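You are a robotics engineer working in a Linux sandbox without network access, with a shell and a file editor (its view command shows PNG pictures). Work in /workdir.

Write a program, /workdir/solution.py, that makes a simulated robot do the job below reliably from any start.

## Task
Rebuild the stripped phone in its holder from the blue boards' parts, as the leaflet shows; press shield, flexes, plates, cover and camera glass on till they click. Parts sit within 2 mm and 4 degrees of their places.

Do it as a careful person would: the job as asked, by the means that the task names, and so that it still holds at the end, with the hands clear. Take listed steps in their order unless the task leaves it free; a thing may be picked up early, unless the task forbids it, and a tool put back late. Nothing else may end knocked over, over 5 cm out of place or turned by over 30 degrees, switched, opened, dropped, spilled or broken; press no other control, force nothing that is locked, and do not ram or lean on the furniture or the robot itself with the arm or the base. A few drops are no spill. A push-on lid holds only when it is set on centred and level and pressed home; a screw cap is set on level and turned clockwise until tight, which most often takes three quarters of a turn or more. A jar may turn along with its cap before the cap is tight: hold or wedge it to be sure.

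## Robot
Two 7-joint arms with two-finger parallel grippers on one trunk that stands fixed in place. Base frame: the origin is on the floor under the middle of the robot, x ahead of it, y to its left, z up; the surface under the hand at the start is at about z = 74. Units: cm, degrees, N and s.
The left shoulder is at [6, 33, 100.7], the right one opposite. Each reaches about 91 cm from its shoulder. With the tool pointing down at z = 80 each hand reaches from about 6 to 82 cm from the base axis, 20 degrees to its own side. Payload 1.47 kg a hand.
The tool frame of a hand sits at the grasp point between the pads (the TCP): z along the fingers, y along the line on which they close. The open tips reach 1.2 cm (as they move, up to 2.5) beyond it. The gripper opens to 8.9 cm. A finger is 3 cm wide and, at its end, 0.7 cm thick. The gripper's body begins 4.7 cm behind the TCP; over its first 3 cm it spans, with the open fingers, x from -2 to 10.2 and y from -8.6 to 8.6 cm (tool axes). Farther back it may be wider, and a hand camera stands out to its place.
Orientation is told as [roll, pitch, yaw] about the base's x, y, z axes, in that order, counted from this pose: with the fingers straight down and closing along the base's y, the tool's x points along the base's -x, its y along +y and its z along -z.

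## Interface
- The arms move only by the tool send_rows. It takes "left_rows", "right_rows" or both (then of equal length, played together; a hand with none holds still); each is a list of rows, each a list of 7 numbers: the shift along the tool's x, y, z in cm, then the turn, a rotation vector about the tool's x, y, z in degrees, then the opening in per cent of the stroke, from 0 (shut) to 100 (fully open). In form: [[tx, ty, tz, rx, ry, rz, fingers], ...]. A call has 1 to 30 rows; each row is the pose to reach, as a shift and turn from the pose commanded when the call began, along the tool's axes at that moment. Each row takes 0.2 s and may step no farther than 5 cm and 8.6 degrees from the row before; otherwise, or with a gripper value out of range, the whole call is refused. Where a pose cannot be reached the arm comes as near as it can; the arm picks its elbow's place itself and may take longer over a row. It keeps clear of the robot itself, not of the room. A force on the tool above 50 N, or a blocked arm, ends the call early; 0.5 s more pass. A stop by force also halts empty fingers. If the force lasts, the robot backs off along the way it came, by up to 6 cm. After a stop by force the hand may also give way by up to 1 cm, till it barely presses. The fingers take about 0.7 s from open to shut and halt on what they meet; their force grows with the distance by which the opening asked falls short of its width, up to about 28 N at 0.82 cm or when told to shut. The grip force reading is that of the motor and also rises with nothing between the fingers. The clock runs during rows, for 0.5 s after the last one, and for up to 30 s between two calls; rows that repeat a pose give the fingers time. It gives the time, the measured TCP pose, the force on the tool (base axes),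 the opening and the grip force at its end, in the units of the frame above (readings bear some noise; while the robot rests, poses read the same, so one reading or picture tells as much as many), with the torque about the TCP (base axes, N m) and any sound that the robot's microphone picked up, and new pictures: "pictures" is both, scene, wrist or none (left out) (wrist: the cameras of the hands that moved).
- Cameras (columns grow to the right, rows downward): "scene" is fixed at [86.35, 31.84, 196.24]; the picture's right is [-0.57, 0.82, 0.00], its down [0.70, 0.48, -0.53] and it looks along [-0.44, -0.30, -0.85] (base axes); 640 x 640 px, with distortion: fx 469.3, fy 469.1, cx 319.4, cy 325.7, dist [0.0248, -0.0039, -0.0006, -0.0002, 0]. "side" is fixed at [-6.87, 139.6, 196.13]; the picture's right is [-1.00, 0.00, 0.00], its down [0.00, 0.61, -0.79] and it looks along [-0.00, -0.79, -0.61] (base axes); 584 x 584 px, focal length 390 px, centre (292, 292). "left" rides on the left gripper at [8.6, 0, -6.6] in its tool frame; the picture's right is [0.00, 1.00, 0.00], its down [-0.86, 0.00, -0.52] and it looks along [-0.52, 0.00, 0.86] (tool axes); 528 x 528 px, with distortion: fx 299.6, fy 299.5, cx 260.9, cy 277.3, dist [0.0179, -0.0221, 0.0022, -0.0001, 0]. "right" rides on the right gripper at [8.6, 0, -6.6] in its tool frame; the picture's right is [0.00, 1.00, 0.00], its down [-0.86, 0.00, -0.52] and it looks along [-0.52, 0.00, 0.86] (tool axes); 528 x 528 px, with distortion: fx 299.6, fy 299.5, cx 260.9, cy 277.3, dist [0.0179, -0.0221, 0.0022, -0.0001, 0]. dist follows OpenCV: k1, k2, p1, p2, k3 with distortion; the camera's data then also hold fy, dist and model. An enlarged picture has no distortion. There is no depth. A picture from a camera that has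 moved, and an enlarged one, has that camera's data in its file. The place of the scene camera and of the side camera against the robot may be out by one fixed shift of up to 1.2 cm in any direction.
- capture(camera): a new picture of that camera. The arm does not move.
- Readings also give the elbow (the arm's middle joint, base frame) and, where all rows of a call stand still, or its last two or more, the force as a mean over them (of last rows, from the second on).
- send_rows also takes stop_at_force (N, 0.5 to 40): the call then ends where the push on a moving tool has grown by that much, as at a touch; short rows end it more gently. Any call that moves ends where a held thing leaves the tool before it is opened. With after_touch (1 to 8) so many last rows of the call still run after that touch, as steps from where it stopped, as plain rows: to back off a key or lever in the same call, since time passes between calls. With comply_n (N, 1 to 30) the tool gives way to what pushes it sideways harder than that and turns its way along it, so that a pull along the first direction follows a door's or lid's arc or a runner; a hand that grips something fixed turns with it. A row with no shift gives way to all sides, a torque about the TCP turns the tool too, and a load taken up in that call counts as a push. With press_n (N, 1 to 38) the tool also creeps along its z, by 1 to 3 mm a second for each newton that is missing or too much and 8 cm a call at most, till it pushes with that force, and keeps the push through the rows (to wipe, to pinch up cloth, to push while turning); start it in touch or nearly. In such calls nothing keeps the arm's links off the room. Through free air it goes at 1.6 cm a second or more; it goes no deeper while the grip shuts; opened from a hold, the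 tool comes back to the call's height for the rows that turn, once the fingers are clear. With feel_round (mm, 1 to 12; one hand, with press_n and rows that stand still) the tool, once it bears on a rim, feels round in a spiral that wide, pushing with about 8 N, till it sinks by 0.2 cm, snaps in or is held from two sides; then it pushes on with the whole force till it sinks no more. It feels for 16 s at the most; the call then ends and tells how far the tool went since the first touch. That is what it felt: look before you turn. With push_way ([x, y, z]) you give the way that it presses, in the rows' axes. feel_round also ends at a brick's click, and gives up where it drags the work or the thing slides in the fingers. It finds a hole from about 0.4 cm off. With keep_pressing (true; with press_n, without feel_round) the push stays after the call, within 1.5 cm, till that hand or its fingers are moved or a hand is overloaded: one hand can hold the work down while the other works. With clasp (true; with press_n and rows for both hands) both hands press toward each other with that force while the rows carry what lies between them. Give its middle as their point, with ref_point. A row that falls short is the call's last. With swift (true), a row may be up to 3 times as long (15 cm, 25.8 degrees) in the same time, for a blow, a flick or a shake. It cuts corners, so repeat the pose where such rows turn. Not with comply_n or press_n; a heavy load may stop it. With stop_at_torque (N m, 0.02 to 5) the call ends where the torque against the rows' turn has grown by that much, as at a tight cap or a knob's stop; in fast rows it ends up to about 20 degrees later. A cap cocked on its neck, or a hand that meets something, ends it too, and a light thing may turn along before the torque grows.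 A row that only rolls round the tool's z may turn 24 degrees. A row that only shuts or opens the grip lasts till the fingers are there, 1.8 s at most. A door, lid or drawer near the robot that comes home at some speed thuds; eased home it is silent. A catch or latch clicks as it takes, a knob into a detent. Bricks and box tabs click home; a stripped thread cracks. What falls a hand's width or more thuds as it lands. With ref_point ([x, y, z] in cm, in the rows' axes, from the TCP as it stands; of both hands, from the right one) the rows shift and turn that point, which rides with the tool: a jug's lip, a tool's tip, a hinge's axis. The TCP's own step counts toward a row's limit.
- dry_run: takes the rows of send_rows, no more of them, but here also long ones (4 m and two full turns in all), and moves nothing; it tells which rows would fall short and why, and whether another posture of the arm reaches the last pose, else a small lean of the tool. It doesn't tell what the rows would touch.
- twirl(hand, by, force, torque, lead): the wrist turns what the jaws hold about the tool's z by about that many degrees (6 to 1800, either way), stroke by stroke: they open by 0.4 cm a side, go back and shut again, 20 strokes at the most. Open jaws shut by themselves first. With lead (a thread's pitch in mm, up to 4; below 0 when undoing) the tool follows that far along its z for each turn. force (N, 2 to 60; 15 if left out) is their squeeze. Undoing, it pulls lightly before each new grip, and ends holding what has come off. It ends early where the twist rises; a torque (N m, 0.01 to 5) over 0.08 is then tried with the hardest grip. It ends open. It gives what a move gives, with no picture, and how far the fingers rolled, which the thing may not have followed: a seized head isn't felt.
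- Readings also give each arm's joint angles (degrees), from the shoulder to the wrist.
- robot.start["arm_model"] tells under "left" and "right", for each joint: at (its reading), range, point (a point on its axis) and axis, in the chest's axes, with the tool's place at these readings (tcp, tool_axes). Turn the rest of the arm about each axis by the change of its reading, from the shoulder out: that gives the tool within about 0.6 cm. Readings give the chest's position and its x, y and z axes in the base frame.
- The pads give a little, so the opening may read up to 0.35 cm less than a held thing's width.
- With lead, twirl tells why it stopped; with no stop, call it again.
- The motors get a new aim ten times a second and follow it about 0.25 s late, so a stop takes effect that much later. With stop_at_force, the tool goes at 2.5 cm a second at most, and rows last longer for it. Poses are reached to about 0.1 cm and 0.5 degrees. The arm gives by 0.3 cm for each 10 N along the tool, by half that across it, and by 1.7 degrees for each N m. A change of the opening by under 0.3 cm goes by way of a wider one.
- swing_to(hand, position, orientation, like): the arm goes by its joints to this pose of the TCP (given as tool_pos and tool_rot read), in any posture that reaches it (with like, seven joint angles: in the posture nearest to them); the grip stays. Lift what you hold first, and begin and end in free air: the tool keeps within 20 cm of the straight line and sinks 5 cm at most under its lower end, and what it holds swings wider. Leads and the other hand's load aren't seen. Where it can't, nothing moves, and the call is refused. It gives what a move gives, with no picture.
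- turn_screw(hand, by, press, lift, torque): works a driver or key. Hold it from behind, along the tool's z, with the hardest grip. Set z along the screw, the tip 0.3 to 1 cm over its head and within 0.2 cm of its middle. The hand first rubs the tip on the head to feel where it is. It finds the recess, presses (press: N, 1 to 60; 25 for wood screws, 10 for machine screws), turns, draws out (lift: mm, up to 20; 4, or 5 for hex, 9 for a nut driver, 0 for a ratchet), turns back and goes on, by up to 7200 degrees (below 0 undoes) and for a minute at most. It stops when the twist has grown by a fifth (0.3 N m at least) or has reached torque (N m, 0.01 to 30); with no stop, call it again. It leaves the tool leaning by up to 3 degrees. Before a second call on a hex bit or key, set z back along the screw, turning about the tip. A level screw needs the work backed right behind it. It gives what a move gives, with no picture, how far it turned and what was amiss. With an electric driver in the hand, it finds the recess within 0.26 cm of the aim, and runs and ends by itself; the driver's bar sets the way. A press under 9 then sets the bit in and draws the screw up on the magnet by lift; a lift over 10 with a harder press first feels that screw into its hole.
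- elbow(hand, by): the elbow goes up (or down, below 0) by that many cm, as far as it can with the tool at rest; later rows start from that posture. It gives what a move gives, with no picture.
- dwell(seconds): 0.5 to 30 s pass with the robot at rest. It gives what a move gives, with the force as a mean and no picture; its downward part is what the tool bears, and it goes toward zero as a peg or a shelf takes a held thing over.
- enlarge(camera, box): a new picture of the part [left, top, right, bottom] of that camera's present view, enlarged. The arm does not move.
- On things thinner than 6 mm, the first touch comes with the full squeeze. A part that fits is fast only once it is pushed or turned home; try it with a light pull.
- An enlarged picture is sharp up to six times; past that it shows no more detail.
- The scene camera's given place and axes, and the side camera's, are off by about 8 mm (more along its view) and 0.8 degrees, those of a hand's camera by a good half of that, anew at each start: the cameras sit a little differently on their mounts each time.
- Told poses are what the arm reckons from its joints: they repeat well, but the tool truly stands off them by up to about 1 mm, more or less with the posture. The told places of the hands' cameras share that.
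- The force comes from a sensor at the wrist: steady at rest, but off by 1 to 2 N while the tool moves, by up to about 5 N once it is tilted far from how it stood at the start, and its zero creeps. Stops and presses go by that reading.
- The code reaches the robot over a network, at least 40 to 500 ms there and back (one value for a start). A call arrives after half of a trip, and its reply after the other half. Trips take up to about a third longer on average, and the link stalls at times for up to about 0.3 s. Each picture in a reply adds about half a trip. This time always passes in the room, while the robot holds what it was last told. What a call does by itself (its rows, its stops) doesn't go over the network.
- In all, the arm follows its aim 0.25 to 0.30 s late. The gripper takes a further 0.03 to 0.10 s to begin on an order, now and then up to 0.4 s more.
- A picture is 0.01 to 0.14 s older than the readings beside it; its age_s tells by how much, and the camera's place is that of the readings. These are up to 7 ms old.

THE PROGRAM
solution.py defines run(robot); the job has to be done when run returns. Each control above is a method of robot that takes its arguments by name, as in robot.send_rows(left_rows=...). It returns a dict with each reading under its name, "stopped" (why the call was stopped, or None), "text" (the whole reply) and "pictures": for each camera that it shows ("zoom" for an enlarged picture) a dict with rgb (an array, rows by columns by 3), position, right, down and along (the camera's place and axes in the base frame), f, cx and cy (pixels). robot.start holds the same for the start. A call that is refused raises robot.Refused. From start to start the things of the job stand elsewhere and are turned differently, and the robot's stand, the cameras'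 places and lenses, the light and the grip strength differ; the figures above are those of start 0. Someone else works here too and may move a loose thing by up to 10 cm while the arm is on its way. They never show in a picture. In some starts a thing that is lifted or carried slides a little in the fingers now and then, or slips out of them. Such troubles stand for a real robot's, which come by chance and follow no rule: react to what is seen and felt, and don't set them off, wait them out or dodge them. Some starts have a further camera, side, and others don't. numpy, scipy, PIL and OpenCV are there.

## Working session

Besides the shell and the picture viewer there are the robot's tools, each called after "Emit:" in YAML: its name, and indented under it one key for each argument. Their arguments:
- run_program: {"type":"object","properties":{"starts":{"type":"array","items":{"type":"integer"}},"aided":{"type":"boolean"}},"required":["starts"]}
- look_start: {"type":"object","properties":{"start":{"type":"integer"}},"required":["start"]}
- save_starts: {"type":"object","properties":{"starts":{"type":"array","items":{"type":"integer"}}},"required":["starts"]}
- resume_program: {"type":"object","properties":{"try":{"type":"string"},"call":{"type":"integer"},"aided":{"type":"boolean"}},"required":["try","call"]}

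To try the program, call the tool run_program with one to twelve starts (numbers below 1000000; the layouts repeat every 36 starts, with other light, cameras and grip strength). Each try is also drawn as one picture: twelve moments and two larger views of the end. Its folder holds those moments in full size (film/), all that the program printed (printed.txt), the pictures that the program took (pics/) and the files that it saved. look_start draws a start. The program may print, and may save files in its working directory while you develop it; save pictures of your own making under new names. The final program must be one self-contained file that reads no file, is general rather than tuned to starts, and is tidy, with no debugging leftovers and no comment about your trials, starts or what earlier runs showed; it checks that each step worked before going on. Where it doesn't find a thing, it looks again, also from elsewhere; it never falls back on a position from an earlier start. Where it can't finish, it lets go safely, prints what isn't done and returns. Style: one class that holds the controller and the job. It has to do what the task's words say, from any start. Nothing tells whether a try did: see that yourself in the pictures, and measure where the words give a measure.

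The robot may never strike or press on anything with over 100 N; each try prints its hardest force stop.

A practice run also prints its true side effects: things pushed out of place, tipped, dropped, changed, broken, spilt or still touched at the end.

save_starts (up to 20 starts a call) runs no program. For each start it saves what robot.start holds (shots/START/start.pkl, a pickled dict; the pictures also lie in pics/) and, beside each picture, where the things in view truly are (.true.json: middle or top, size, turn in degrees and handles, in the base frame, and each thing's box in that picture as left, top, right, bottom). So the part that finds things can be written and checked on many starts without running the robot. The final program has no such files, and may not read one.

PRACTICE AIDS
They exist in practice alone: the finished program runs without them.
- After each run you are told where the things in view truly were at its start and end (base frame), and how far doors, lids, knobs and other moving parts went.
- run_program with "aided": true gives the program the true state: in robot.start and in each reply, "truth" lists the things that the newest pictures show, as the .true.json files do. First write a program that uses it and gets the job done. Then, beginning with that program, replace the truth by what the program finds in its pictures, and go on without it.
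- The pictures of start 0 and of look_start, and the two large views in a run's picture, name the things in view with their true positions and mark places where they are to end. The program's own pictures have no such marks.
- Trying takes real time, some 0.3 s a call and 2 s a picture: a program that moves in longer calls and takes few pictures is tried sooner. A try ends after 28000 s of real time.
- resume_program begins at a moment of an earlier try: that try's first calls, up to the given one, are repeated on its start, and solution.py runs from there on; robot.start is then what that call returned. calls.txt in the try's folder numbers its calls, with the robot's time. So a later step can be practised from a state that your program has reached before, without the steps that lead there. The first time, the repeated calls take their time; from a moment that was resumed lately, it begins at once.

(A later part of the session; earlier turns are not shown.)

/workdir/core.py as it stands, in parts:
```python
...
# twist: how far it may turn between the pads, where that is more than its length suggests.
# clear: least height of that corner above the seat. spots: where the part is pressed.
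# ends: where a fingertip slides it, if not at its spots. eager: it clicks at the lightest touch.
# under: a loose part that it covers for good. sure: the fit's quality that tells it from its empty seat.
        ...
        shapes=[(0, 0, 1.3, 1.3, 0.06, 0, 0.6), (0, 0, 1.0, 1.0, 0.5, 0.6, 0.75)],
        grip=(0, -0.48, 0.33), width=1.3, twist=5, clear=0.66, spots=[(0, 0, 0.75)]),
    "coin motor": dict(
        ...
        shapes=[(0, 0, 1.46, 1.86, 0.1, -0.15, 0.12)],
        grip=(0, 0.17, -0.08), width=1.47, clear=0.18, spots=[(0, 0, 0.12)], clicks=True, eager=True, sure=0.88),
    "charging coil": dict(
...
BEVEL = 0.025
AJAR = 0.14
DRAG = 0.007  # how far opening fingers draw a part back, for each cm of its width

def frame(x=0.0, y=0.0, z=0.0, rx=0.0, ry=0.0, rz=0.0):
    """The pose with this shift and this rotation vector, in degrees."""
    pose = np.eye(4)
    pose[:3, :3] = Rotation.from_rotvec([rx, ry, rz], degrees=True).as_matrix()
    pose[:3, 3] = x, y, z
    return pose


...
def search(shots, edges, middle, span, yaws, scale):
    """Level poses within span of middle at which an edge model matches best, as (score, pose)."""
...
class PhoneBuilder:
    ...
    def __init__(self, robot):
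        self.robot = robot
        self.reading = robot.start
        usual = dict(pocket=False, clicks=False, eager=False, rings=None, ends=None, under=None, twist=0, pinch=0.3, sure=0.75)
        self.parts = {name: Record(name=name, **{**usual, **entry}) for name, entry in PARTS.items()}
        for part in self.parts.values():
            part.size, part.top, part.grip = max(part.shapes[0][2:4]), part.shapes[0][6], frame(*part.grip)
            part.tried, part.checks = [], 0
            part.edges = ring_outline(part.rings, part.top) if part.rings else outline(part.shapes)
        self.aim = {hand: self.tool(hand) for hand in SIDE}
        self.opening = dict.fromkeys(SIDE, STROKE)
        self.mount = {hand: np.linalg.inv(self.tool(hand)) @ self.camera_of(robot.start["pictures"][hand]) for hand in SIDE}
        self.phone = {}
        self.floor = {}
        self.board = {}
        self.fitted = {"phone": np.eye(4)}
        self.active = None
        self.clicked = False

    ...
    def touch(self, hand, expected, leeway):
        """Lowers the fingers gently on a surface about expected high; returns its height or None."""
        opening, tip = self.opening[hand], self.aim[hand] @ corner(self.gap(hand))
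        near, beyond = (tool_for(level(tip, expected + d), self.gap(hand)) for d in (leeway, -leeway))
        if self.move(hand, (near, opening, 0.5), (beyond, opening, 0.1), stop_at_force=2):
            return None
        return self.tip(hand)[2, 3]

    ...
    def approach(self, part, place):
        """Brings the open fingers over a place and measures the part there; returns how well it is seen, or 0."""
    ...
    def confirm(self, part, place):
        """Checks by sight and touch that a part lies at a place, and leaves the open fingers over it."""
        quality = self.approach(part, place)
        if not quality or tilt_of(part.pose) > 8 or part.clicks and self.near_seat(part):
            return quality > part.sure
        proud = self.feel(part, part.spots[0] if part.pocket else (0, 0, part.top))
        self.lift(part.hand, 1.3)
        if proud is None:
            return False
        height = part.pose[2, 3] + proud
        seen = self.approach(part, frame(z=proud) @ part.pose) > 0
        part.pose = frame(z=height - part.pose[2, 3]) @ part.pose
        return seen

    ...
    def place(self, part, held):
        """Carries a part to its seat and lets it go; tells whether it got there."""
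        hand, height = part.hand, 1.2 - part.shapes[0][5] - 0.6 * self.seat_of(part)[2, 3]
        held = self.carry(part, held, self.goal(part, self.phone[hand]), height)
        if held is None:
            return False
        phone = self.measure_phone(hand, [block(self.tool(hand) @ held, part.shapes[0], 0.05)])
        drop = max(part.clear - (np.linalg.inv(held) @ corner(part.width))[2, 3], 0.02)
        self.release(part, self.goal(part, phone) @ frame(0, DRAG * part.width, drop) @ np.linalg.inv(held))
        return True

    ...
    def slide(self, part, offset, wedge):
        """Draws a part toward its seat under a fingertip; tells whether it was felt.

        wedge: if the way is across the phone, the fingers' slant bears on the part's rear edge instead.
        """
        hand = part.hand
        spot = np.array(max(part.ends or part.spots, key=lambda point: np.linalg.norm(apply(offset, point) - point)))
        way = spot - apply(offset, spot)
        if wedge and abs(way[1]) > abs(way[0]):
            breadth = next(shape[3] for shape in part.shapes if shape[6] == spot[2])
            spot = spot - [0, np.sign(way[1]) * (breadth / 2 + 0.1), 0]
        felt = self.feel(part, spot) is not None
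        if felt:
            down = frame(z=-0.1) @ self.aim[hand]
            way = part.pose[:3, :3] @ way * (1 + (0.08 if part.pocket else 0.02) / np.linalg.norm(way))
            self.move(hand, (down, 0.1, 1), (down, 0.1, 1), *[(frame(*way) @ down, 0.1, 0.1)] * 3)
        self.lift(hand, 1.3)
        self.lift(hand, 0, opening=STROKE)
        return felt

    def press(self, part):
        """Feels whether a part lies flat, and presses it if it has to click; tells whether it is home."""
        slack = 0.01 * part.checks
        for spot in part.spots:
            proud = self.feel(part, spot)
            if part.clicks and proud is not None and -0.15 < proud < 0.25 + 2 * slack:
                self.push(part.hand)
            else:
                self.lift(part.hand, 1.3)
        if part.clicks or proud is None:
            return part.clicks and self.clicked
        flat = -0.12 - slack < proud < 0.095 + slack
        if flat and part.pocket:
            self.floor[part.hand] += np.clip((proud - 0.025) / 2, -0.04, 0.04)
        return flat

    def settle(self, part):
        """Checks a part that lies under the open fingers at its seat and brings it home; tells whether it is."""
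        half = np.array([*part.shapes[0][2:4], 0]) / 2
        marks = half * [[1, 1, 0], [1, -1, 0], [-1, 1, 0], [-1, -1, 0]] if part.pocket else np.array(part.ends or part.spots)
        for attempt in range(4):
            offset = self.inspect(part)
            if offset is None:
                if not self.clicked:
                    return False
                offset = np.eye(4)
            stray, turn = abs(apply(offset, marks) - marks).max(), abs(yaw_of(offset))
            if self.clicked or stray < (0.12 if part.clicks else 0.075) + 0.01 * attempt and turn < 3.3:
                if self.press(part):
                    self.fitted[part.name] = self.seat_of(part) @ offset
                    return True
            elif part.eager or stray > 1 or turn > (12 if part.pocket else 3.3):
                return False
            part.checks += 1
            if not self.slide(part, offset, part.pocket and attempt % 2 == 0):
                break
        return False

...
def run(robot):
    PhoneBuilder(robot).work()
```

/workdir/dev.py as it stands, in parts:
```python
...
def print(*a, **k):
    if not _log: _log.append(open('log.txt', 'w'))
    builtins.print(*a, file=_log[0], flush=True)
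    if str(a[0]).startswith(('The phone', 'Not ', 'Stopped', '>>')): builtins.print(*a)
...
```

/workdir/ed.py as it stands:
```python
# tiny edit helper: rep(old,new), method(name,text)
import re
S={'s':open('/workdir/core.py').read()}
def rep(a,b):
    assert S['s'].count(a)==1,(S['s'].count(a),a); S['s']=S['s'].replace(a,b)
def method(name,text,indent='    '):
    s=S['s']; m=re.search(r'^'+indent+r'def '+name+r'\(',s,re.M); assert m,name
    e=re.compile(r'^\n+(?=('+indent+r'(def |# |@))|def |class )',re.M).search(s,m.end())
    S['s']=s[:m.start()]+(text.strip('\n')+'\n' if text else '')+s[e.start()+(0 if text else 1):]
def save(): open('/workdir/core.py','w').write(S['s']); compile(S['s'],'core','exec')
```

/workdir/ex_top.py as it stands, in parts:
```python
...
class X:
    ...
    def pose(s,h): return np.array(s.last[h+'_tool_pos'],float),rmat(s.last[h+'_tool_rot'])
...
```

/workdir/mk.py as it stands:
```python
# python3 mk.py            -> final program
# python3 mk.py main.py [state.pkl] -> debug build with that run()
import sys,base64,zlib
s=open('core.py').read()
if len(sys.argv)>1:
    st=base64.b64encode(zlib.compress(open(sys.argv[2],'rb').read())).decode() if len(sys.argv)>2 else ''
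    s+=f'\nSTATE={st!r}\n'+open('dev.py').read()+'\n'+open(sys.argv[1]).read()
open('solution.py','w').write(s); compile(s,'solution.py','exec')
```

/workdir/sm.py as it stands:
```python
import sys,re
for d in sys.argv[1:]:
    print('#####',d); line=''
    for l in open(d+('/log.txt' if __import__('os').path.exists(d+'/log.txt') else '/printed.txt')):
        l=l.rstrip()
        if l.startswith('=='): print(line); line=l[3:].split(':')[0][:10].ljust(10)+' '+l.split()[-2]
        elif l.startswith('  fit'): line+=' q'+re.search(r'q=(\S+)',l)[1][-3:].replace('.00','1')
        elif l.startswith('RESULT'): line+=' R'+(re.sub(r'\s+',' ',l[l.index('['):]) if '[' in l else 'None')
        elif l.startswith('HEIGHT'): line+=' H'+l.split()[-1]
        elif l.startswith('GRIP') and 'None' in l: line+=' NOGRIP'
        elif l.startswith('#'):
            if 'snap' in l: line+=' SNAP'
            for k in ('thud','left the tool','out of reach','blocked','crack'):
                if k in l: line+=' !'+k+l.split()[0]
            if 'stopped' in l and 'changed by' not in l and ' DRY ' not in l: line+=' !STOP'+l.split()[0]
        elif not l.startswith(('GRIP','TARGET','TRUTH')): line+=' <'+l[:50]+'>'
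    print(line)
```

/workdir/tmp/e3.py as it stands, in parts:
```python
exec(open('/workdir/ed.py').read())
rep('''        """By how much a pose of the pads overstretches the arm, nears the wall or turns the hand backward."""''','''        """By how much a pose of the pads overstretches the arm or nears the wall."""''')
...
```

```bash
cd /workdir; grep -B9 -m1 'HEIGHT main camera None' runs/032_start72/log.txt | sed -E 's/ +/ /g; s/ E \[.*J \[[^]]*\]//; s/ tilt \[[^]]*\]//' | cut -c1-200
python3 - <<'E'
exec(open('/workdir/ed.py').read())
rep("grip=(0, -0.48, 0.33), width=1.3, twist=5, clear=0.66, spots","grip=(0, -0.48, 0.36), width=1.3, twist=5, clear=0.64, drift=0.04, spots")
rep("# clear: least height of that corner above the seat. spots: where the part is pressed.\n",
    "# clear: least height of that corner above the seat. drift: how far it swings back as it drops from there.\n# spots: where the part is pressed.")
rep("pressed.# ends: where a fingertip slides it, if not at its spots. eager: it clicks at the lightest touch.\n# under: a loose part that it covers for good. sure:",
    "pressed. ends: where a fingertip slides it, if not at its spots.\n# eager: it clicks at the lightest touch. under: a loose part that it covers for good.\n# sure:")
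rep("twist=0, pinch=0.3, sure=0.75)","twist=0, drift=0,\n                     pinch=0.3, sure=0.75)")
rep("frame(0, DRAG * part.width, drop)","frame(0, DRAG * part.width + part.drift, drop)")
rep("grip=(0, 0.17, -0.08), width=1.47","grip=(0, 0.17, -0.1), width=1.47")
rep("AJAR = 0.14\n","AJAR = 0.14  # the fingers let go by this little, so that they guide the part and spare its neighbours\n")
rep("""        if wedge and abs(way[1]) > abs(way[0]):
""","""        wedge &= abs(way[1]) > abs(way[0])
        if wedge:
""")
rep("(1 + (0.08 if part.pocket else 0.02) / np.linalg.norm(way))","(1 + (0.15 if wedge else 0.08 if part.pocket else 0.02) / np.linalg.norm(way))")
rep("part.pocket and attempt % 2 == 0","part.pocket and attempt != 2")
rep("proud < 0.095 + slack","proud < (0.08 if part.pocket else 0.13) + slack")
rep("""        seen = self.approach(part, frame(z=proud) @ part.pose) > 0
        part.pose = frame(z=height - part.pose[2, 3]) @ part.pose
        return seen""","""        quality = self.approach(part, frame(z=proud) @ part.pose)
        misfit = height - part.pose[2, 3]
        part.pose = frame(z=misfit) @ part.pose
        return quality > part.sure - 0.06 and abs(misfit) < 0.2""")
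save()
E
python3 mk.py m0.py; cat m0.py
```

```text
#340 t376.2 l tip [75.96 4.254 77.249] yaw -89.9 gap 1.27 7.7N F [1.2, 0.5, -1.1] 
#341 t377.1 l tip [75.96 4.264 77.239] yaw -89.9 gap 1.27 7.3N F [1.2, 0.5, -0.9] 
TARGET [75.965 4.267 76.314]
#344 t378.9 l tip [75.975 4.303 76.38 ] yaw -90.8 gap 1.27 7.8N F [1.3, 0.7, -1.3] 
#345 t381.2 l tip [75.921 4.334 77.708] yaw -90.8 gap 3.43 0.0N F [1.0, 0.9, -1.4] 
RESULT main camera [-0.012 0.02 0.857]
#348 t382.9 l tip [76.472 4.321 77.436] yaw -89.3 gap 0.0 23.3N F [1.1, 0.9, -1.1] 
#349 t383.8 l tip [76.472 4.331 77.456] yaw -89.3 gap 0.0 22.9N F [1.3, 0.9, -1.1] 
#350 t386.2 l tip [76.507 4.268 76.407] yaw -89.3 gap 0.0 22.5N F [0.2, 1.1, 1.3] 
HEIGHT main camera None
def run(robot):
    b=Dev(robot); b.work(); b.save('end')
```

Emit:
run_program:
  starts: [111,112,113,114,115,116,117,118,119,120,121,122]

```text
start 111: the program ran to its end; ended at 680 s after 502 calls; force stops 0; side effects: none; picture: runs/033_start111/film.png
truly, at the start (base frame, cm): green main board middle [66.5, 30.5, 75.5], turned -92.0 degrees; blue dock board middle [55.1, -8.7, 75.5], turned -82.0 degrees; ear speaker middle [59.0, 32.0, 75.5], turned -92.0 degrees; front camera middle [58.9, 27.8, 75.6], turned -92.0 degrees; main camera middle [58.8, 23.6, 75.7], turned -92.0 degrees; wide camera middle [62.6, 23.4, 75.7], turned -92.0 degrees; speaker box middle [55.8, -14.1, 75.6], turned -82.0 degrees; coin motor middle [56.3, -18.4, 75.5], turned -82.0 degrees; headphone jack middle [56.9, -22.4, 75.6], turned -82.0 degrees; slim battery middle [61.2, -9.3, 75.5], turned -82.0 degrees; charging coil middle [61.8, -19.5, 75.4], turned -82.0 degrees; chip shield middle [67.1, 24.5, 75.3], turned -92.0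 degrees; long flex middle [67.0, -9.7, 75.2], turned -82.0 degrees; battery flex middle [66.9, -19.4, 75.2], turned -82.0 degrees; board cover plate middle [73.4, 29.5, 75.4], turned -92.0 degrees; dock cover plate middle [74.3, 23.7, 75.4], turned -92.0 degrees
truly, at the end (base frame, cm): green main board middle [68.7, 12.3, 75.8], turned -90.0 degrees; blue dock board middle [69.5, 3.2, 75.9], turned -90.0 degrees; ear speaker middle [69.3, 14.4, 75.9], turned -90.0 degrees; front camera middle [67.4, 14.4, 75.9], turned -90.0 degrees; main camera middle [71.4, 14.3, 76.0], turned -90.0 degrees; wide camera middle [71.4, 12.8, 76.0], turned -90.0 degrees; speaker box middle [67.5, 3.2, 75.9], turned -90.0 degrees; slim battery middle [69.1, 7.7, 75.9], turned -90.0 degrees; charging coil middle [68.1, 6.8, 76.2], turned -88.0 degrees; chip shield middle [68.7, 12.8, 76.0], turned -90.0 degrees; long flex middle [69.8, 7.7, 76.0], turned -89.0 degrees; board cover plate middle [68.7, 12.9, 76.4], turned -89.0 degrees; dock cover plate middle [69.5, 3.2, 76.4], turned -90.0 degrees; purple back cover middle [69.5, 8.5, 76.1], turned -90.0 degrees; camera glass middle [71.4, 13.5, 76.7], turned -89.0 degrees; fingerprint reader middle [59.2, 42.3, 75.5], turned -90.0 degrees
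The phone is rebuilt.

start 112: the program ran to its end; ended at 597 s after 471 calls; force stops 0; side effects: none; picture: runs/033_start112/film.png
truly, at the start (base frame, cm): green main board middle [67.4, 26.9, 75.5], turned -92.0 degrees; blue dock board middle [61.9, -19.7, 75.5], turned -71.0 degrees; ear speaker middle [60.0, 28.4, 75.5], turned -92.0 degrees; front camera middle [59.8, 24.2, 75.6], turned -92.0 degrees; main camera middle [59.7, 20.0, 75.7], turned -92.0 degrees; wide camera middle [63.6, 19.8, 75.7], turned -92.0 degrees; speaker box middle [63.6, -24.8, 75.6], turned -71.0 degrees; coin motor middle [65.1, -29.0, 75.5], turned -71.0 degrees; headphone jack middle [66.3, -32.8, 75.6], turned -71.0 degrees; slim battery middle [68.1, -19.1, 75.5], turned -71.0 degrees; charging coil middle [70.7, -29.0, 75.4], turned -71.0 degrees; chip shield middle [68.0, 20.9, 75.3], turned -92.0 degrees; long flex middle [73.8, -18.4, 75.2], turned -71.0 degrees; battery flex middle [75.6, -28.0, 75.2], turned -71.0 degrees; board cover plate middle [74.4, 25.8, 75.4], turned -92.0 degrees; dock cover plate middle [75.2, 20.0, 75.4], turned -92.0 degrees
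truly, at the end (base frame, cm): green main board middle [73.7, 7.4, 75.8], turned -90.0 degrees; ear speaker middle [74.3, 9.5, 75.9], turned -90.0 degrees; front camera middle [72.5, 9.5, 75.9], turned -90.0 degrees; main camera middle [76.5, 9.1, 76.1], turned -89.0 degrees; wide camera middle [76.5, 7.8, 76.0], turned -90.0 degrees; slim battery middle [74.1, 2.7, 75.9], turned -90.0 degrees; charging coil middle [73.1, 1.9, 76.2], turned -90.0 degrees; chip shield middle [73.7, 7.9, 76.0], turned -88.0 degrees; board cover plate middle [73.7, 8.0, 76.4], turned -90.0 degrees; dock cover plate middle [74.5, -1.8, 76.4], turned -90.0 degrees; purple back cover middle [74.5, 3.5, 76.1], turned -90.0 degrees; camera glass middle [76.4, 8.5, 76.8], turned -91.0 degrees; fingerprint reader middle [64.2, 37.3, 75.5], turned -90.0 degrees; stop sleeve middle [68.5, 35.1, 75.3], turned -90.0 degrees; earpiece middle [64.2, 42.3, 75.5], turned -90.0 degrees; stop sleeve middle [68.5, 39.9, 75.3], turned -90.0 degrees
The phone is rebuilt.

start 113: the program ran to its end; ended at 757 s after 472 calls; force stops 0; side effects: none; picture: runs/033_start113/film.png
truly, at the start (base frame, cm): green main board middle [61.0, 29.2, 75.5], turned -84.0 degrees; blue dock board middle [47.4, -10.6, 75.5], turned -89.0 degrees; ear speaker middle [53.4, 29.5, 75.5], turned -84.0 degrees; front camera middle [53.9, 25.4, 75.6], turned -84.0 degrees; main camera middle [54.4, 21.2, 75.7], turned -84.0 degrees; wide camera middle [58.3, 21.6, 75.7], turned -84.0 degrees; speaker box middle [47.5, -16.0, 75.6], turned -89.0 degrees; coin motor middle [47.6, -20.4, 75.5], turned -89.0 degrees; headphone jack middle [47.7, -24.4, 75.6], turned -89.0 degrees; slim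 battery middle [53.5, -11.9, 75.5], turned -89.0 degrees; charging coil middle [52.9, -22.1, 75.4], turned -89.0 degrees; chip shield middle [62.5, 23.3, 75.3], turned -84.0 degrees; long flex middle [59.2, -13.0, 75.2], turned -89.0 degrees; battery flex middle [58.0, -22.6, 75.2], turned -89.0 degrees; board cover plate middle [68.1, 29.2, 75.4], turned -84.0 degrees; dock cover plate middle [69.7, 23.5, 75.4], turned -84.0 degrees
truly, at the end (base frame, cm): green main board middle [68.7, 12.4, 75.8], turned -90.0 degrees; blue dock board middle [69.6, 3.3, 75.9], turned -90.0 degrees; front camera middle [67.5, 14.5, 75.9], turned -90.0 degrees; main camera middle [71.5, 14.3, 76.0], turned -90.0 degrees; wide camera middle [71.5, 12.8, 76.0], turned -90.0 degrees; slim battery middle [69.2, 7.7, 75.9], turned -90.0 degrees; chip shield middle [68.7, 12.9, 76.0], turned -90.0 degrees; long flex middle [69.8, 7.7, 76.0], turned -90.0 degrees; board cover plate middle [68.8, 13.0, 76.4], turned -92.0 degrees; dock cover plate middle [69.5, 3.2, 76.4], turned -89.0 degrees; purple back cover middle [69.5, 8.5, 76.1], turned -90.0 degrees; camera glass middle [71.5, 13.5, 76.7], turned -89.0 degrees; fingerprint reader middle [59.2, 42.3, 75.5], turned -90.0 degrees; small blue parts board middle [65.3, 26.6, 74.6], turned -84.0 degrees; stop sleeve middle [63.5, 40.1, 75.3], turned -90.0 degrees; large blue parts board middle [59.1, -17.0, 75.0], turned -89.0 degrees
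The phone is rebuilt.

start 114: the program ran to its end; ended at 819 s after 564 calls; force stops 0; side effects: none; picture: runs/033_start114/film.png
truly, at the start (base frame, cm): green main board middle [65.7, 30.9, 75.5], turned -91.0 degrees; blue dock board middle [55.4, -13.9, 75.5], turned -70.0 degrees; ear speaker middle [58.3, 32.2, 75.5], turned -91.0 degrees; front camera middle [58.2, 28.0, 75.6], turned -91.0 degrees; main camera middle [58.1, 23.8, 75.7], turned -91.0 degrees; wide camera middle [62.0, 23.7, 75.7], turned -91.0 degrees; speaker box middle [57.2, -18.9, 75.6], turned -70.0 degrees; coin motor middle [58.7, -23.1, 75.5], turned -70.0 degrees; headphone jack middle [60.1, -26.9, 75.6], turned -70.0 degrees; slim battery middle [61.5, -13.2, 75.5], turned -70.0 degrees; charging coil middle [64.3, -23.0, 75.4], turned -70.0 degrees; chip shield middle [66.4, 24.9, 75.3], turned -91.0 degrees; long flex middle [67.3, -12.3, 75.2], turned -70.0 degrees; battery flex middle [69.2, -21.9, 75.2], turned -70.0 degrees; board cover plate middle [72.7, 29.9, 75.4], turned -91.0 degrees; dock cover plate middle [73.6, 24.1, 75.4], turned -91.0 degrees
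truly, at the end (base frame, cm): green main board middle [68.7, 12.3, 75.8], turned -90.0 degrees; blue dock board middle [69.5, 3.3, 75.9], turned -90.0 degrees; ear speaker middle [69.3, 14.4, 75.9], turned -90.0 degrees; main camera middle [71.5, 14.3, 76.0], turned -90.0 degrees; wide camera middle [71.5, 12.8, 76.0], turned -90.0 degrees; slim battery middle [69.2, 7.7, 75.9], turned -90.0 degrees; charging coil middle [68.2, 6.8, 76.2], turned -90.0 degrees; chip shield middle [68.7, 12.8, 76.0], turned -90.0 degrees; long flex middle [69.8, 7.7, 76.0], turned -90.0 degrees; board cover plate middle [68.8, 13.0, 76.4], turned -89.0 degrees; dock cover plate middle [69.5, 3.2, 76.4], turned -90.0 degrees; purple back cover middle [69.5, 8.5, 76.1], turned -90.0 degrees; camera glass middle [71.4, 13.5, 76.7], turned -89.0 degrees; fingerprint reader middle [59.2, 42.3, 75.5], turned -90.0 degrees; stop sleeve middle [63.5, 40.1, 75.3], turned -90.0 degrees; small blue parts board middle [69.7, 27.8, 74.6], turned -91.0 degrees
The phone is rebuilt.

start 115: the program ran to its end; ended at 828 s after 529 calls; force stops 0; side effects: none; picture: runs/033_start115/film.png
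truly, at the start (base frame, cm): green main board middle [66.6, 31.2, 75.5], turned -93.0 degrees; blue dock board middle [56.0, -12.7, 75.5], turned -80.0 degrees; ear speaker middle [59.1, 32.7, 75.5], turned -93.0 degrees; front camera middle [58.9, 28.5, 75.6], turned -93.0 degrees; main camera middle [58.7, 24.4, 75.7], turned -93.0 degrees; wide camera middle [62.6, 24.2, 75.7], turned -93.0 degrees; speaker box middle [56.9, -18.0, 75.6], turned -80.0 degrees; coin motor middle [57.6, -22.3, 75.5], turned -80.0 degrees; headphone jack middle [58.3, -26.3, 75.6], turned -80.0 degrees; slim battery middle [62.1, -13.0, 75.5], turned -80.0 degrees; charging coil middle [63.1, -23.2, 75.4], turned -80.0 degrees; chip shield middle [67.1, 25.1, 75.3], turned -93.0 degrees; long flex middle [67.9, -13.2, 75.2], turned -80.0 degrees; battery flex middle [68.2, -22.9, 75.2], turned -80.0 degrees; board cover plate middle [73.5, 30.0, 75.4], turned -93.0 degrees; dock cover plate middle [74.2, 24.2, 75.4], turned -93.0 degrees
truly, at the end (base frame, cm): green main board middle [68.7, 12.3, 75.8], turned -90.0 degrees; blue dock board middle [69.5, 3.2, 75.9], turned -90.0 degrees; ear speaker middle [69.3, 14.4, 75.9], turned -90.0 degrees; front camera middle [67.4, 14.4, 75.9], turned -89.0 degrees; main camera middle [71.4, 14.2, 76.0], turned -90.0 degrees; wide camera middle [71.4, 12.8, 76.0], turned -90.0 degrees; speaker box middle [67.5, 3.2, 75.9], turned -90.0 degrees; slim battery middle [69.1, 7.7, 75.9], turned -90.0 degrees; charging coil middle [68.1, 6.7, 76.2], turned -90.0 degrees; chip shield middle [68.7, 12.8, 76.0], turned -90.0 degrees; long flex middle [69.8, 7.7, 76.0], turned -90.0 degrees; battery flex middle [67.6, 10.5, 76.0], turned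 -91.0 degrees; board cover plate middle [73.5, 30.0, 75.4], turned -93.0 degrees; dock cover plate middle [73.0, 9.3, 75.7], turned 105.0 degrees; purple back cover middle [76.7, -15.8, 75.8], turned -80.0 degrees; camera glass middle [80.9, 27.4, 75.5], turned -93.0 degrees
Stopped: the dock plate is not found lying where it can be gripped
Not fitted: dock plate, board plate, back cover, camera glass

start 116: the program ran to its end; ended at 761 s after 480 calls; force stops 0; side effects: none; picture: runs/033_start116/film.png
truly, at the start (base frame, cm): green main board middle [64.8, 24.8, 75.5], turned -87.0 degrees; blue dock board middle [62.9, -14.1, 75.5], turned -107.0 degrees; ear speaker middle [57.3, 25.5, 75.5], turned -87.0 degrees; front camera middle [57.5, 21.3, 75.6], turned -87.0 degrees; main camera middle [57.8, 17.1, 75.7], turned -87.0 degrees; wide camera middle [61.7, 17.4, 75.7], turned -87.0 degrees; speaker box middle [61.3, -19.3, 75.6], turned -107.0 degrees; coin motor middle [60.0, -23.5, 75.5], turned -107.0 degrees; headphone jack middle [58.8, -27.3, 75.6], turned -107.0 degrees; slim battery middle [68.2, -17.2, 75.5], turned -107.0 degrees; charging coil middle [64.5, -26.8, 75.4], turned -107.0 degrees; chip shield middle [66.0, 18.8, 75.3], turned -87.0 degrees; long flex middle [73.3, -20.1, 75.2], turned -107.0 degrees; battery flex middle [69.1, -28.8, 75.2], turned -107.0 degrees; board cover plate middle [71.9, 24.4, 75.4], turned -87.0 degrees; dock cover plate middle [73.2, 18.6, 75.4], turned -87.0 degrees
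truly, at the end (base frame, cm): green main board middle [73.7, 7.4, 75.8], turned -91.0 degrees; blue dock board middle [74.5, -1.8, 75.9], turned -90.0 degrees; ear speaker middle [74.3, 9.4, 75.9], turned -90.0 degrees; front camera middle [72.4, 9.4, 75.9], turned -90.0 degrees; main camera middle [76.4, 9.2, 76.0], turned -90.0 degrees; wide camera middle [76.4, 7.7, 76.0], turned -90.0 degrees; slim battery middle [74.1, 2.7, 75.9], turned -90.0 degrees; chip shield middle [73.7, 7.9, 76.0], turned -91.0 degrees; board cover plate middle [73.7, 8.0, 76.4], turned -90.0 degrees; dock cover plate middle [74.5, -1.8, 76.4], turned -90.0 degrees; purple back cover middle [74.5, 3.5, 76.1], turned -90.0 degrees; camera glass middle [76.4, 8.5, 76.7], turned -89.0 degrees; fingerprint reader middle [64.2, 37.3, 75.5], turned -90.0 degrees; stop sleeve middle [68.5, 35.1, 75.3], turned -90.0 degrees; earpiece middle [64.2, 42.3, 75.5], turned -90.0 degrees; stop sleeve middle [68.5, 39.9, 75.3], turned -90.0 degrees
The phone is rebuilt.

start 117: the program ran to its end; ended at 624 s after 499 calls; force stops 0; side effects: none; picture: runs/033_start117/film.png
truly, at the start (base frame, cm): green main board middle [60.7, 31.2, 75.5], turned -88.0 degrees; blue dock board middle [59.3, -5.0, 75.5], turned -103.0 degrees; ear speaker middle [53.1, 32.1, 75.5], turned -88.0 degrees; front camera middle [53.3, 27.9, 75.6], turned -88.0 degrees; main camera middle [53.5, 23.7, 75.7], turned -88.0 degrees; wide camera middle [57.4, 23.9, 75.7], turned -88.0 degrees; speaker box middle [58.1, -10.2, 75.6], turned -103.0 degrees; coin motor middle [57.2, -14.5, 75.5], turned -103.0 degrees; headphone jack middle [56.3, -18.4, 75.6], turned -103.0 degrees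; slim battery middle [64.9, -7.6, 75.5], turned -103.0 degrees; charging coil middle [62.0, -17.4, 75.4], turned -103.0 degrees; chip shield middle [61.7, 25.2, 75.3], turned -88.0 degrees; long flex middle [70.2, -10.0, 75.2], turned -103.0 degrees; battery flex middle [66.7, -19.1, 75.2], turned -103.0 degrees; board cover plate middle [67.7, 30.7, 75.4], turned -88.0 degrees; dock cover plate middle [68.9, 24.9, 75.4], turned -88.0 degrees
truly, at the end (base frame, cm): green main board middle [68.7, 12.4, 75.8], turned -90.0 degrees; blue dock board middle [69.5, 3.3, 75.9], turned -90.0 degrees; main camera middle [71.4, 14.3, 76.0], turned -90.0 degrees; wide camera middle [71.4, 12.8, 76.0], turned -90.0 degrees; speaker box middle [67.5, 3.2, 75.9], turned -90.0 degrees; coin motor middle [71.6, 3.9, 75.9], turned -90.0 degrees; slim battery middle [69.2, 7.7, 75.9], turned -90.0 degrees; charging coil middle [68.1, 6.8, 76.2], turned -88.0 degrees; chip shield middle [68.7, 12.9, 76.0], turned -89.0 degrees; long flex middle [69.8, 7.7, 76.0], turned -90.0 degrees; board cover plate middle [68.7, 13.0, 76.4], turned -89.0 degrees; dock cover plate middle [69.5, 3.2, 76.4], turned -90.0 degrees; purple back cover middle [69.5, 8.5, 76.1], turned -90.0 degrees; camera glass middle [71.4, 13.5, 76.7], turned -89.0 degrees; small blue parts board middle [64.8, 28.4, 74.6], turned -88.0 degrees; fingerprint reader middle [59.2, 42.3, 75.5], turned -90.0 degrees
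The phone is rebuilt.

start 118: the program ran to its end; ended at 687 s after 495 calls; force stops 0; side effects: none; picture: runs/033_start118/film.png
truly, at the start (base frame, cm): green main board middle [64.7, 26.4, 75.5], turned -97.0 degrees; blue dock board middle [62.1, -10.5, 75.5], turned -106.0 degrees; ear speaker middle [57.4, 28.6, 75.5], turned -97.0 degrees; front camera middle [56.9, 24.4, 75.6], turned -97.0 degrees; main camera middle [56.4, 20.2, 75.7], turned -97.0 degrees; wide camera middle [60.2, 19.7, 75.7], turned -97.0 degrees; speaker box middle [60.6, -15.7, 75.6], turned -106.0 degrees; coin motor middle [59.4, -19.9, 75.5], turned -106.0 degrees; headphone jack middle [58.3, -23.8, 75.6], turned -106.0 degrees; slim battery middle [67.5, -13.5, 75.5], turned -106.0 degrees; charging coil middle [64.0, -23.1, 75.4], turned -106.0 degrees; chip shield middle [64.8, 20.4, 75.3], turned -97.0 degrees; long flex middle [72.6, -16.3, 75.2], turned -106.0 degrees; battery flex middle [68.6, -25.1, 75.2], turned -106.0 degrees; board cover plate middle [71.6, 24.8, 75.4], turned -97.0 degrees; dock cover plate middle [71.8, 18.9, 75.4], turned -97.0 degrees
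truly, at the end (base frame, cm): green main board middle [73.7, 7.3, 75.8], turned -90.0 degrees; blue dock board middle [74.5, -1.7, 75.9], turned -90.0 degrees; ear speaker middle [74.3, 9.5, 75.9], turned -89.0 degrees; front camera middle [72.4, 9.5, 75.9], turned -90.0 degrees; main camera middle [76.4, 9.3, 76.0], turned -90.0 degrees; wide camera middle [76.4, 7.8, 76.0], turned -90.0 degrees; slim battery middle [74.2, 2.7, 75.9], turned -90.0 degrees; chip shield middle [73.7, 7.8, 76.0], turned -93.0 degrees; long flex middle [74.8, 2.7, 76.0], turned -90.0 degrees; board cover plate middle [73.7, 8.0, 76.4], turned -90.0 degrees; dock cover plate middle [74.5, -1.8, 76.4], turned -90.0 degrees; purple back cover middle [74.5, 3.5, 76.1], turned -90.0 degrees; camera glass middle [76.4, 8.5, 76.7], turned -89.0 degrees; fingerprint reader middle [64.2, 37.3, 75.5], turned -90.0 degrees; stop sleeve middle [68.5, 35.1, 75.3], turned -90.0 degrees; earpiece middle [64.2, 42.3, 75.5], turned -90.0 degrees
The phone is rebuilt.

start 119: the program ran to its end; ended at 602 s after 498 calls; force stops 0; side effects: none; picture: runs/033_start119/film.png
truly, at the start (base frame, cm): green main board middle [69.6, 21.7, 75.5], turned -96.0 degrees; blue dock board middle [55.5, -19.3, 75.5], turned -85.0 degrees; ear speaker middle [62.3, 23.6, 75.5], turned -96.0 degrees; front camera middle [61.9, 19.4, 75.6], turned -96.0 degrees; main camera middle [61.5, 15.2, 75.7], turned -96.0 degrees; wide camera middle [65.3, 14.8, 75.7], turned -96.0 degrees; speaker box middle [56.0, -24.7, 75.6], turned -85.0 degrees; coin motor middle [56.4, -29.0, 75.5], turned -85.0 degrees; headphone jack middle [56.7, -33.0, 75.6], turned -85.0 degrees; slim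 battery middle [61.6, -20.1, 75.5], turned -85.0 degrees; charging coil middle [61.8, -30.4, 75.4], turned -85.0 degrees; chip shield middle [69.8, 15.6, 75.3], turned -96.0 degrees; long flex middle [67.4, -20.8, 75.2], turned -85.0 degrees; battery flex middle [66.8, -30.5, 75.2], turned -85.0 degrees; board cover plate middle [76.5, 20.2, 75.4], turned -96.0 degrees; dock cover plate middle [77.0, 14.3, 75.4], turned -96.0 degrees
truly, at the end (base frame, cm): green main board middle [73.7, 2.3, 75.8], turned -90.0 degrees; ear speaker middle [74.3, 4.4, 75.9], turned -89.0 degrees; front camera middle [72.5, 4.4, 75.9], turned -90.0 degrees; main camera middle [76.5, 4.2, 76.0], turned -90.0 degrees; wide camera middle [76.5, 2.7, 76.0], turned -90.0 degrees; slim battery middle [74.2, -2.3, 75.9], turned -90.0 degrees; charging coil middle [73.1, -3.2, 76.2], turned -88.0 degrees; chip shield middle [73.7, 2.8, 76.0], turned -91.0 degrees; long flex middle [74.8, -2.3, 76.0], turned -90.0 degrees; board cover plate middle [73.7, 2.9, 76.4], turned -89.0 degrees; dock cover plate middle [74.5, -6.8, 76.4], turned -89.0 degrees; purple back cover middle [74.5, -1.5, 76.1], turned -90.0 degrees; camera glass middle [76.4, 3.5, 76.7], turned -90.0 degrees; fingerprint reader middle [64.2, 32.3, 75.5], turned -90.0 degrees; earpiece middle [64.2, 37.3, 75.5], turned -90.0 degrees; stop sleeve middle [68.5, 30.1, 75.3], turned -90.0 degrees
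The phone is rebuilt.

start 120: the program ran to its end; ended at 639 s after 486 calls; force stops 0; side effects: none; picture: runs/033_start120/film.png
truly, at the start (base frame, cm): green main board middle [61.9, 31.3, 75.5], turned -94.0 degrees; blue dock board middle [59.2, -9.1, 75.5], turned -89.0 degrees; ear speaker middle [54.5, 33.0, 75.5], turned -94.0 degrees; front camera middle [54.2, 28.8, 75.6], turned -94.0 degrees; main camera middle [53.9, 24.6, 75.7], turned -94.0 degrees; wide camera middle [57.8, 24.4, 75.7], turned -94.0 degrees; speaker box middle [59.3, -14.5, 75.6], turned -89.0 degrees; coin motor middle [59.4, -18.9, 75.5], turned -89.0 degrees; headphone jack middle [59.5, -22.9, 75.6], turned -89.0 degrees; slim battery middle [65.2, -10.4, 75.5], turned -89.0 degrees; charging coil middle [64.8, -20.6, 75.4], turned -89.0 degrees; chip shield middle [62.3, 25.3, 75.3], turned -94.0 degrees; long flex middle [70.9, -11.4, 75.2], turned -89.0 degrees; battery flex middle [69.8, -21.0, 75.2], turned -89.0 degrees; board cover plate middle [68.8, 30.0, 75.4], turned -94.0 degrees; dock cover plate middle [69.4, 24.2, 75.4], turned -94.0 degrees
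truly, at the end (base frame, cm): green main board middle [68.8, 12.4, 75.8], turned -90.0 degrees; blue dock board middle [69.5, 3.3, 75.9], turned -90.0 degrees; ear speaker middle [69.4, 14.5, 75.9], turned -90.0 degrees; main camera middle [71.5, 14.3, 76.0], turned -90.0 degrees; wide camera middle [71.5, 12.8, 76.0], turned -90.0 degrees; speaker box middle [67.5, 3.3, 75.9], turned -90.0 degrees; slim battery middle [69.2, 7.7, 75.9], turned -90.0 degrees; chip shield middle [68.8, 12.9, 76.0], turned -90.0 degrees; long flex middle [69.8, 7.7, 76.0], turned -90.0 degrees; board cover plate middle [68.8, 13.0, 76.4], turned -88.0 degrees; dock cover plate middle [69.5, 3.2, 76.4], turned -90.0 degrees; purple back cover middle [69.5, 8.5, 76.1], turned -90.0 degrees; camera glass middle [71.5, 13.5, 76.7], turned -89.0 degrees; fingerprint reader middle [59.2, 42.3, 75.5], turned -90.0 degrees; small blue parts board middle [65.7, 28.0, 74.6], turned -94.0 degrees; stop sleeve middle [63.5, 40.1, 75.3], turned -90.0 degrees
The phone is rebuilt.

start 121: the program ran to its end; ended at 607 s after 485 calls; force stops 0; side effects: none; picture: runs/033_start121/film.png
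truly, at the start (base frame, cm): green main board middle [61.1, 28.7, 75.5], turned -79.0 degrees; blue dock board middle [55.7, -9.7, 75.5], turned -84.0 degrees; ear speaker middle [53.5, 28.4, 75.5], turned -79.0 degrees; front camera middle [54.4, 24.3, 75.6], turned -79.0 degrees; main camera middle [55.2, 20.2, 75.7], turned -79.0 degrees; wide camera middle [59.0, 20.9, 75.7], turned -79.0 degrees; speaker box middle [56.2, -15.1, 75.6], turned -84.0 degrees; coin motor middle [56.6, -19.5, 75.5], turned -84.0 degrees; headphone jack middle [57.0, -23.5, 75.6], turned -84.0 degrees; slim battery middle [61.8, -10.5, 75.5], turned -84.0 degrees; charging coil middle [62.1, -20.8, 75.4], turned -84.0 degrees; chip shield middle [63.1, 23.0, 75.3], turned -79.0 degrees; long flex middle [67.6, -11.2, 75.2], turned -84.0 degrees; battery flex middle [67.1, -20.9, 75.2], turned -84.0 degrees; board cover plate middle [68.2, 29.3, 75.4], turned -79.0 degrees; dock cover plate middle [70.3, 23.8, 75.4], turned -79.0 degrees
truly, at the end (base frame, cm): green main board middle [68.7, 12.4, 75.8], turned -90.0 degrees; blue dock board middle [69.5, 3.2, 75.9], turned -90.0 degrees; front camera middle [67.5, 14.5, 75.9], turned -92.0 degrees; main camera middle [71.5, 14.2, 76.0], turned -90.0 degrees; wide camera middle [71.5, 12.8, 76.0], turned -90.0 degrees; speaker box middle [67.5, 3.2, 75.9], turned -90.0 degrees; slim battery middle [69.2, 7.7, 75.9], turned -90.0 degrees; chip shield middle [68.7, 12.9, 76.0], turned -90.0 degrees; long flex middle [69.8, 7.7, 76.0], turned -90.0 degrees; board cover plate middle [68.7, 12.9, 76.4], turned -88.0 degrees; dock cover plate middle [69.5, 3.2, 76.4], turned -90.0 degrees; purple back cover middle [69.5, 8.5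, 76.1], turned -90.0 degrees; camera glass middle [71.4, 13.5, 76.7], turned -89.0 degrees; fingerprint reader middle [59.2, 42.3, 75.5], turned -90.0 degrees; small blue parts board middle [65.6, 26.5, 74.6], turned -79.0 degrees; stop sleeve middle [63.5, 40.1, 75.3], turned -90.0 degrees
The phone is rebuilt.

start 122: the program ran to its end; ended at 715 s after 584 calls; force stops 0; side effects: none; picture: runs/033_start122/film.png
truly, at the start (base frame, cm): green main board middle [65.8, 30.9, 75.5], turned -93.0 degrees; blue dock board middle [51.9, -8.3, 75.5], turned -95.0 degrees; ear speaker middle [58.3, 32.5, 75.5], turned -93.0 degrees; front camera middle [58.1, 28.4, 75.6], turned -93.0 degrees; main camera middle [57.9, 24.2, 75.7], turned -93.0 degrees; wide camera middle [61.7, 23.9, 75.7], turned -93.0 degrees; speaker box middle [51.4, -13.7, 75.6], turned -95.0 degrees; coin motor middle [51.0, -18.1, 75.5], turned -95.0 degrees; headphone jack middle [50.6, -22.1, 75.6], turned -95.0 degrees; slim battery middle [57.7, -10.3, 75.5], turned -95.0 degrees; charging coil middle [56.1, -20.4, 75.4], turned -95.0 degrees; chip shield middle [66.2, 24.9, 75.3], turned -93.0 degrees; long flex middle [63.3, -12.0, 75.2], turned -95.0 degrees; battery flex middle [61.0, -21.4, 75.2], turned -95.0 degrees; board cover plate middle [72.7, 29.7, 75.4], turned -93.0 degrees; dock cover plate middle [73.4, 23.9, 75.4], turned -93.0 degrees
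truly, at the end (base frame, cm): green main board middle [68.6, 12.4, 75.8], turned -90.0 degrees; blue dock board middle [69.5, 3.3, 75.9], turned -90.0 degrees; ear speaker middle [69.3, 14.5, 75.9], turned -90.0 degrees; main camera middle [71.4, 14.3, 76.0], turned -90.0 degrees; wide camera middle [71.4, 12.8, 76.0], turned -91.0 degrees; speaker box middle [67.5, 3.2, 75.9], turned -89.0 degrees; slim battery middle [69.2, 7.7, 75.9], turned -90.0 degrees; chip shield middle [68.6, 12.9, 76.0], turned -87.0 degrees; long flex middle [69.8, 7.7, 76.0], turned -89.0 degrees; board cover plate middle [68.7, 12.9, 76.4], turned -90.0 degrees; dock cover plate middle [69.5, 3.2, 76.4], turned -90.0 degrees; purple back cover middle [69.5, 8.5, 76.1], turned -90.0 degrees; camera glass middle [71.4, 13.5, 76.7], turned -89.0 degrees; fingerprint reader middle [59.2, 42.3, 75.5], turned -90.0 degrees; stop sleeve middle [63.5, 40.1, 75.3], turned -90.0 degrees; small blue parts board middle [69.6, 27.7, 74.6], turned -93.0 degrees
The phone is rebuilt.
```

```bash
cd /workdir; cp core.py core_v8.py
cat > tmp/odd.py <<'E'
import sys,subprocess,re
out=subprocess.run(['python3','/workdir/sm.py',*sys.argv[1:]],capture_output=True,text=True).stdout
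for l in out.split('\n'):
    if l.startswith('#####'): print(l[11:]); continue
    R=[[float(x) for x in r.split()] for r in re.findall(r'R\[(.*?)\]',l)]
    H=re.findall(r' H(\S+)',l)
    odd=re.search('SLIDE|NOGRIP|SEEK|STOP|CHOICE|None|Stopped|!',l) or len(R)>1 or any(abs(r[2])>2.5 or max(abs(r[0]),abs(r[1]))>0.1 for r in R)
    if odd:
        l=re.sub(r' q[.\d]+','',l); l=re.sub(r'<SLIDE[^>]*>','S',l); l=re.sub(r'<SEEK[^>]*>','SEEK',l); l=re.sub(r'<CHOICE \w+ \w+ ([^>]{0,22})[^>]*>',r'<\1>',l)
        l=re.sub(r'R\[(.*?)\]',lambda m:'(%+.2f,%+.2f,%+.0f)'%tuple(map(float,m[1].split())),l)
        print('  ',re.sub(' +',' ',l)[:420])
E
python3 tmp/odd.py runs/033_*; python3 sm.py runs/033_start112 | grep 'main cam'
```

```text
033_start111
   dock board 61 (-0.10,+0.01,-0) S H0.012 (+0.03,+0.00,-1) H0.011
   charging c 417 (+0.51,-0.00,+2) S H0.044 (+0.10,+0.01,+2) S H0.039 (+0.12,-0.04,+2) S H0.05 (+0.01,-0.03,+2) H0.069
033_start112
033_start113
033_start114
   headphone 198 (-0.01,+0.06,+2) S HNone H-0.002 SEEK HNone SEEK H-0.042 <usual room -0.16 strai> (-0.02,+0.03,+0) H-0.012
   back cover 500 !left the tool#510 !STOP#510 NOGRIP H-0.075 <usual room 1.35 strain> (-0.01,+0.02,+0) H0.131 SNAP
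033_start115
   main board 39 !left the tool#50 !STOP#50 SEEK H0.012 <(0, [0.0, 0.7, -0.08],> H0.02 <usual room 0.07 strain> (+0.03,+0.03,+0) H0.048
   headphone 250 (-0.08,+0.01,+1) S H0.16 (-0.03,+0.02,+0) H0.027
   battery 302 (+0.07,+0.07,-0) S HNone H0.001 <room 0.05 strain 0 par> (+0.05,+0.07,-0) S H-0.11 (+0.01,-0.05,+0) H0.025
   dock plate 460 !left the tool#472 !STOP#472 SEEK SEEK SEEK SEEK <Stopped: the dock plate is not found lying where i> <Not fitted: dock plate, board plate, back cover, c>
033_start116
   charging c 411 (+0.09,-0.07,+0) S H0.043 (+0.04,-0.01,+0) H0.022
033_start117
   long flex 333 (-0.01,-0.00,+0) H0.036 H0.057 S H0.176 (+0.01,-0.06,-1) H0.036 H0.055 SNAP
   charging c 430 (+0.49,-0.05,+3) S H0.056 (+0.07,-0.04,+2) H0.05
033_start118
   headphone 197 (+0.01,-0.07,+2) S H0.087 (-0.01,-0.01,-1) H0.017
   chip shiel 272 (+0.04,+0.03,-3) SNAP H0.039
   charging c 296 (-0.09,-0.02,-0) S H0.07 (+0.02,-0.03,-0) H0.06
   charging c 426 (-0.03,-0.08,-0) S H0.073 (-0.00,+0.04,-0) H0.08
033_start119
   long flex 332 (+0.04,+0.04,-0) H0.052 H0.134 S H0.132 (+0.01,-0.04,+1) H0.14 H0.12 SNAP
   charging c 429 (+0.49,-0.02,+3) S H0.057 (+0.05,-0.06,+2) H0.011
033_start120
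   speaker bo 218 NOGRIP H0.024 <usual room 1.07 strain> (+0.00,-0.00,-0) H0.003
033_start121
   charging c 286 (+0.11,+0.04,-0) S H0.014 (+0.04,-0.07,-0) H0.048
   charging c 416 (+0.26,-0.02,+1) S H0.028 (+0.01,-0.04,+1) H0.03
033_start122
   main board 39 (-0.01,+0.02,+0) H0.081 S H-0.104 (-0.01,-0.04,-0) H0.038
   battery 253 (+0.05,+0.07,-0) S HNone H-0.008 <room 0.06 strain 0 par> (+0.06,+0.06,-0) S HNone H-0.008 <room 0.05 strain 0 par> (+0.06,+0.03,-0) H0.024
   chip shiel 332 (+0.05,+0.01,+3) SNAP H0.04
   long flex 402 (-0.02,+0.02,+0) H0.045 H0.095 S H0.046 (+0.09,-0.04,-1) H0.062 H0.053 SNAP
   charging c 499 (+0.36,-0.12,+3) S H0.059 (+0.07,-0.03,+3) H0.055
   camera gla 542 (+0.03,-0.02,+4) <usual room 0.01 strain> (-0.01,-0.02,+1) SNAP H0.084 <The phone is rebuilt.>
main camer 151 q1 q.97 q.98 q.95 q1 R[-0.021 0.023 0.028] H0.033
```

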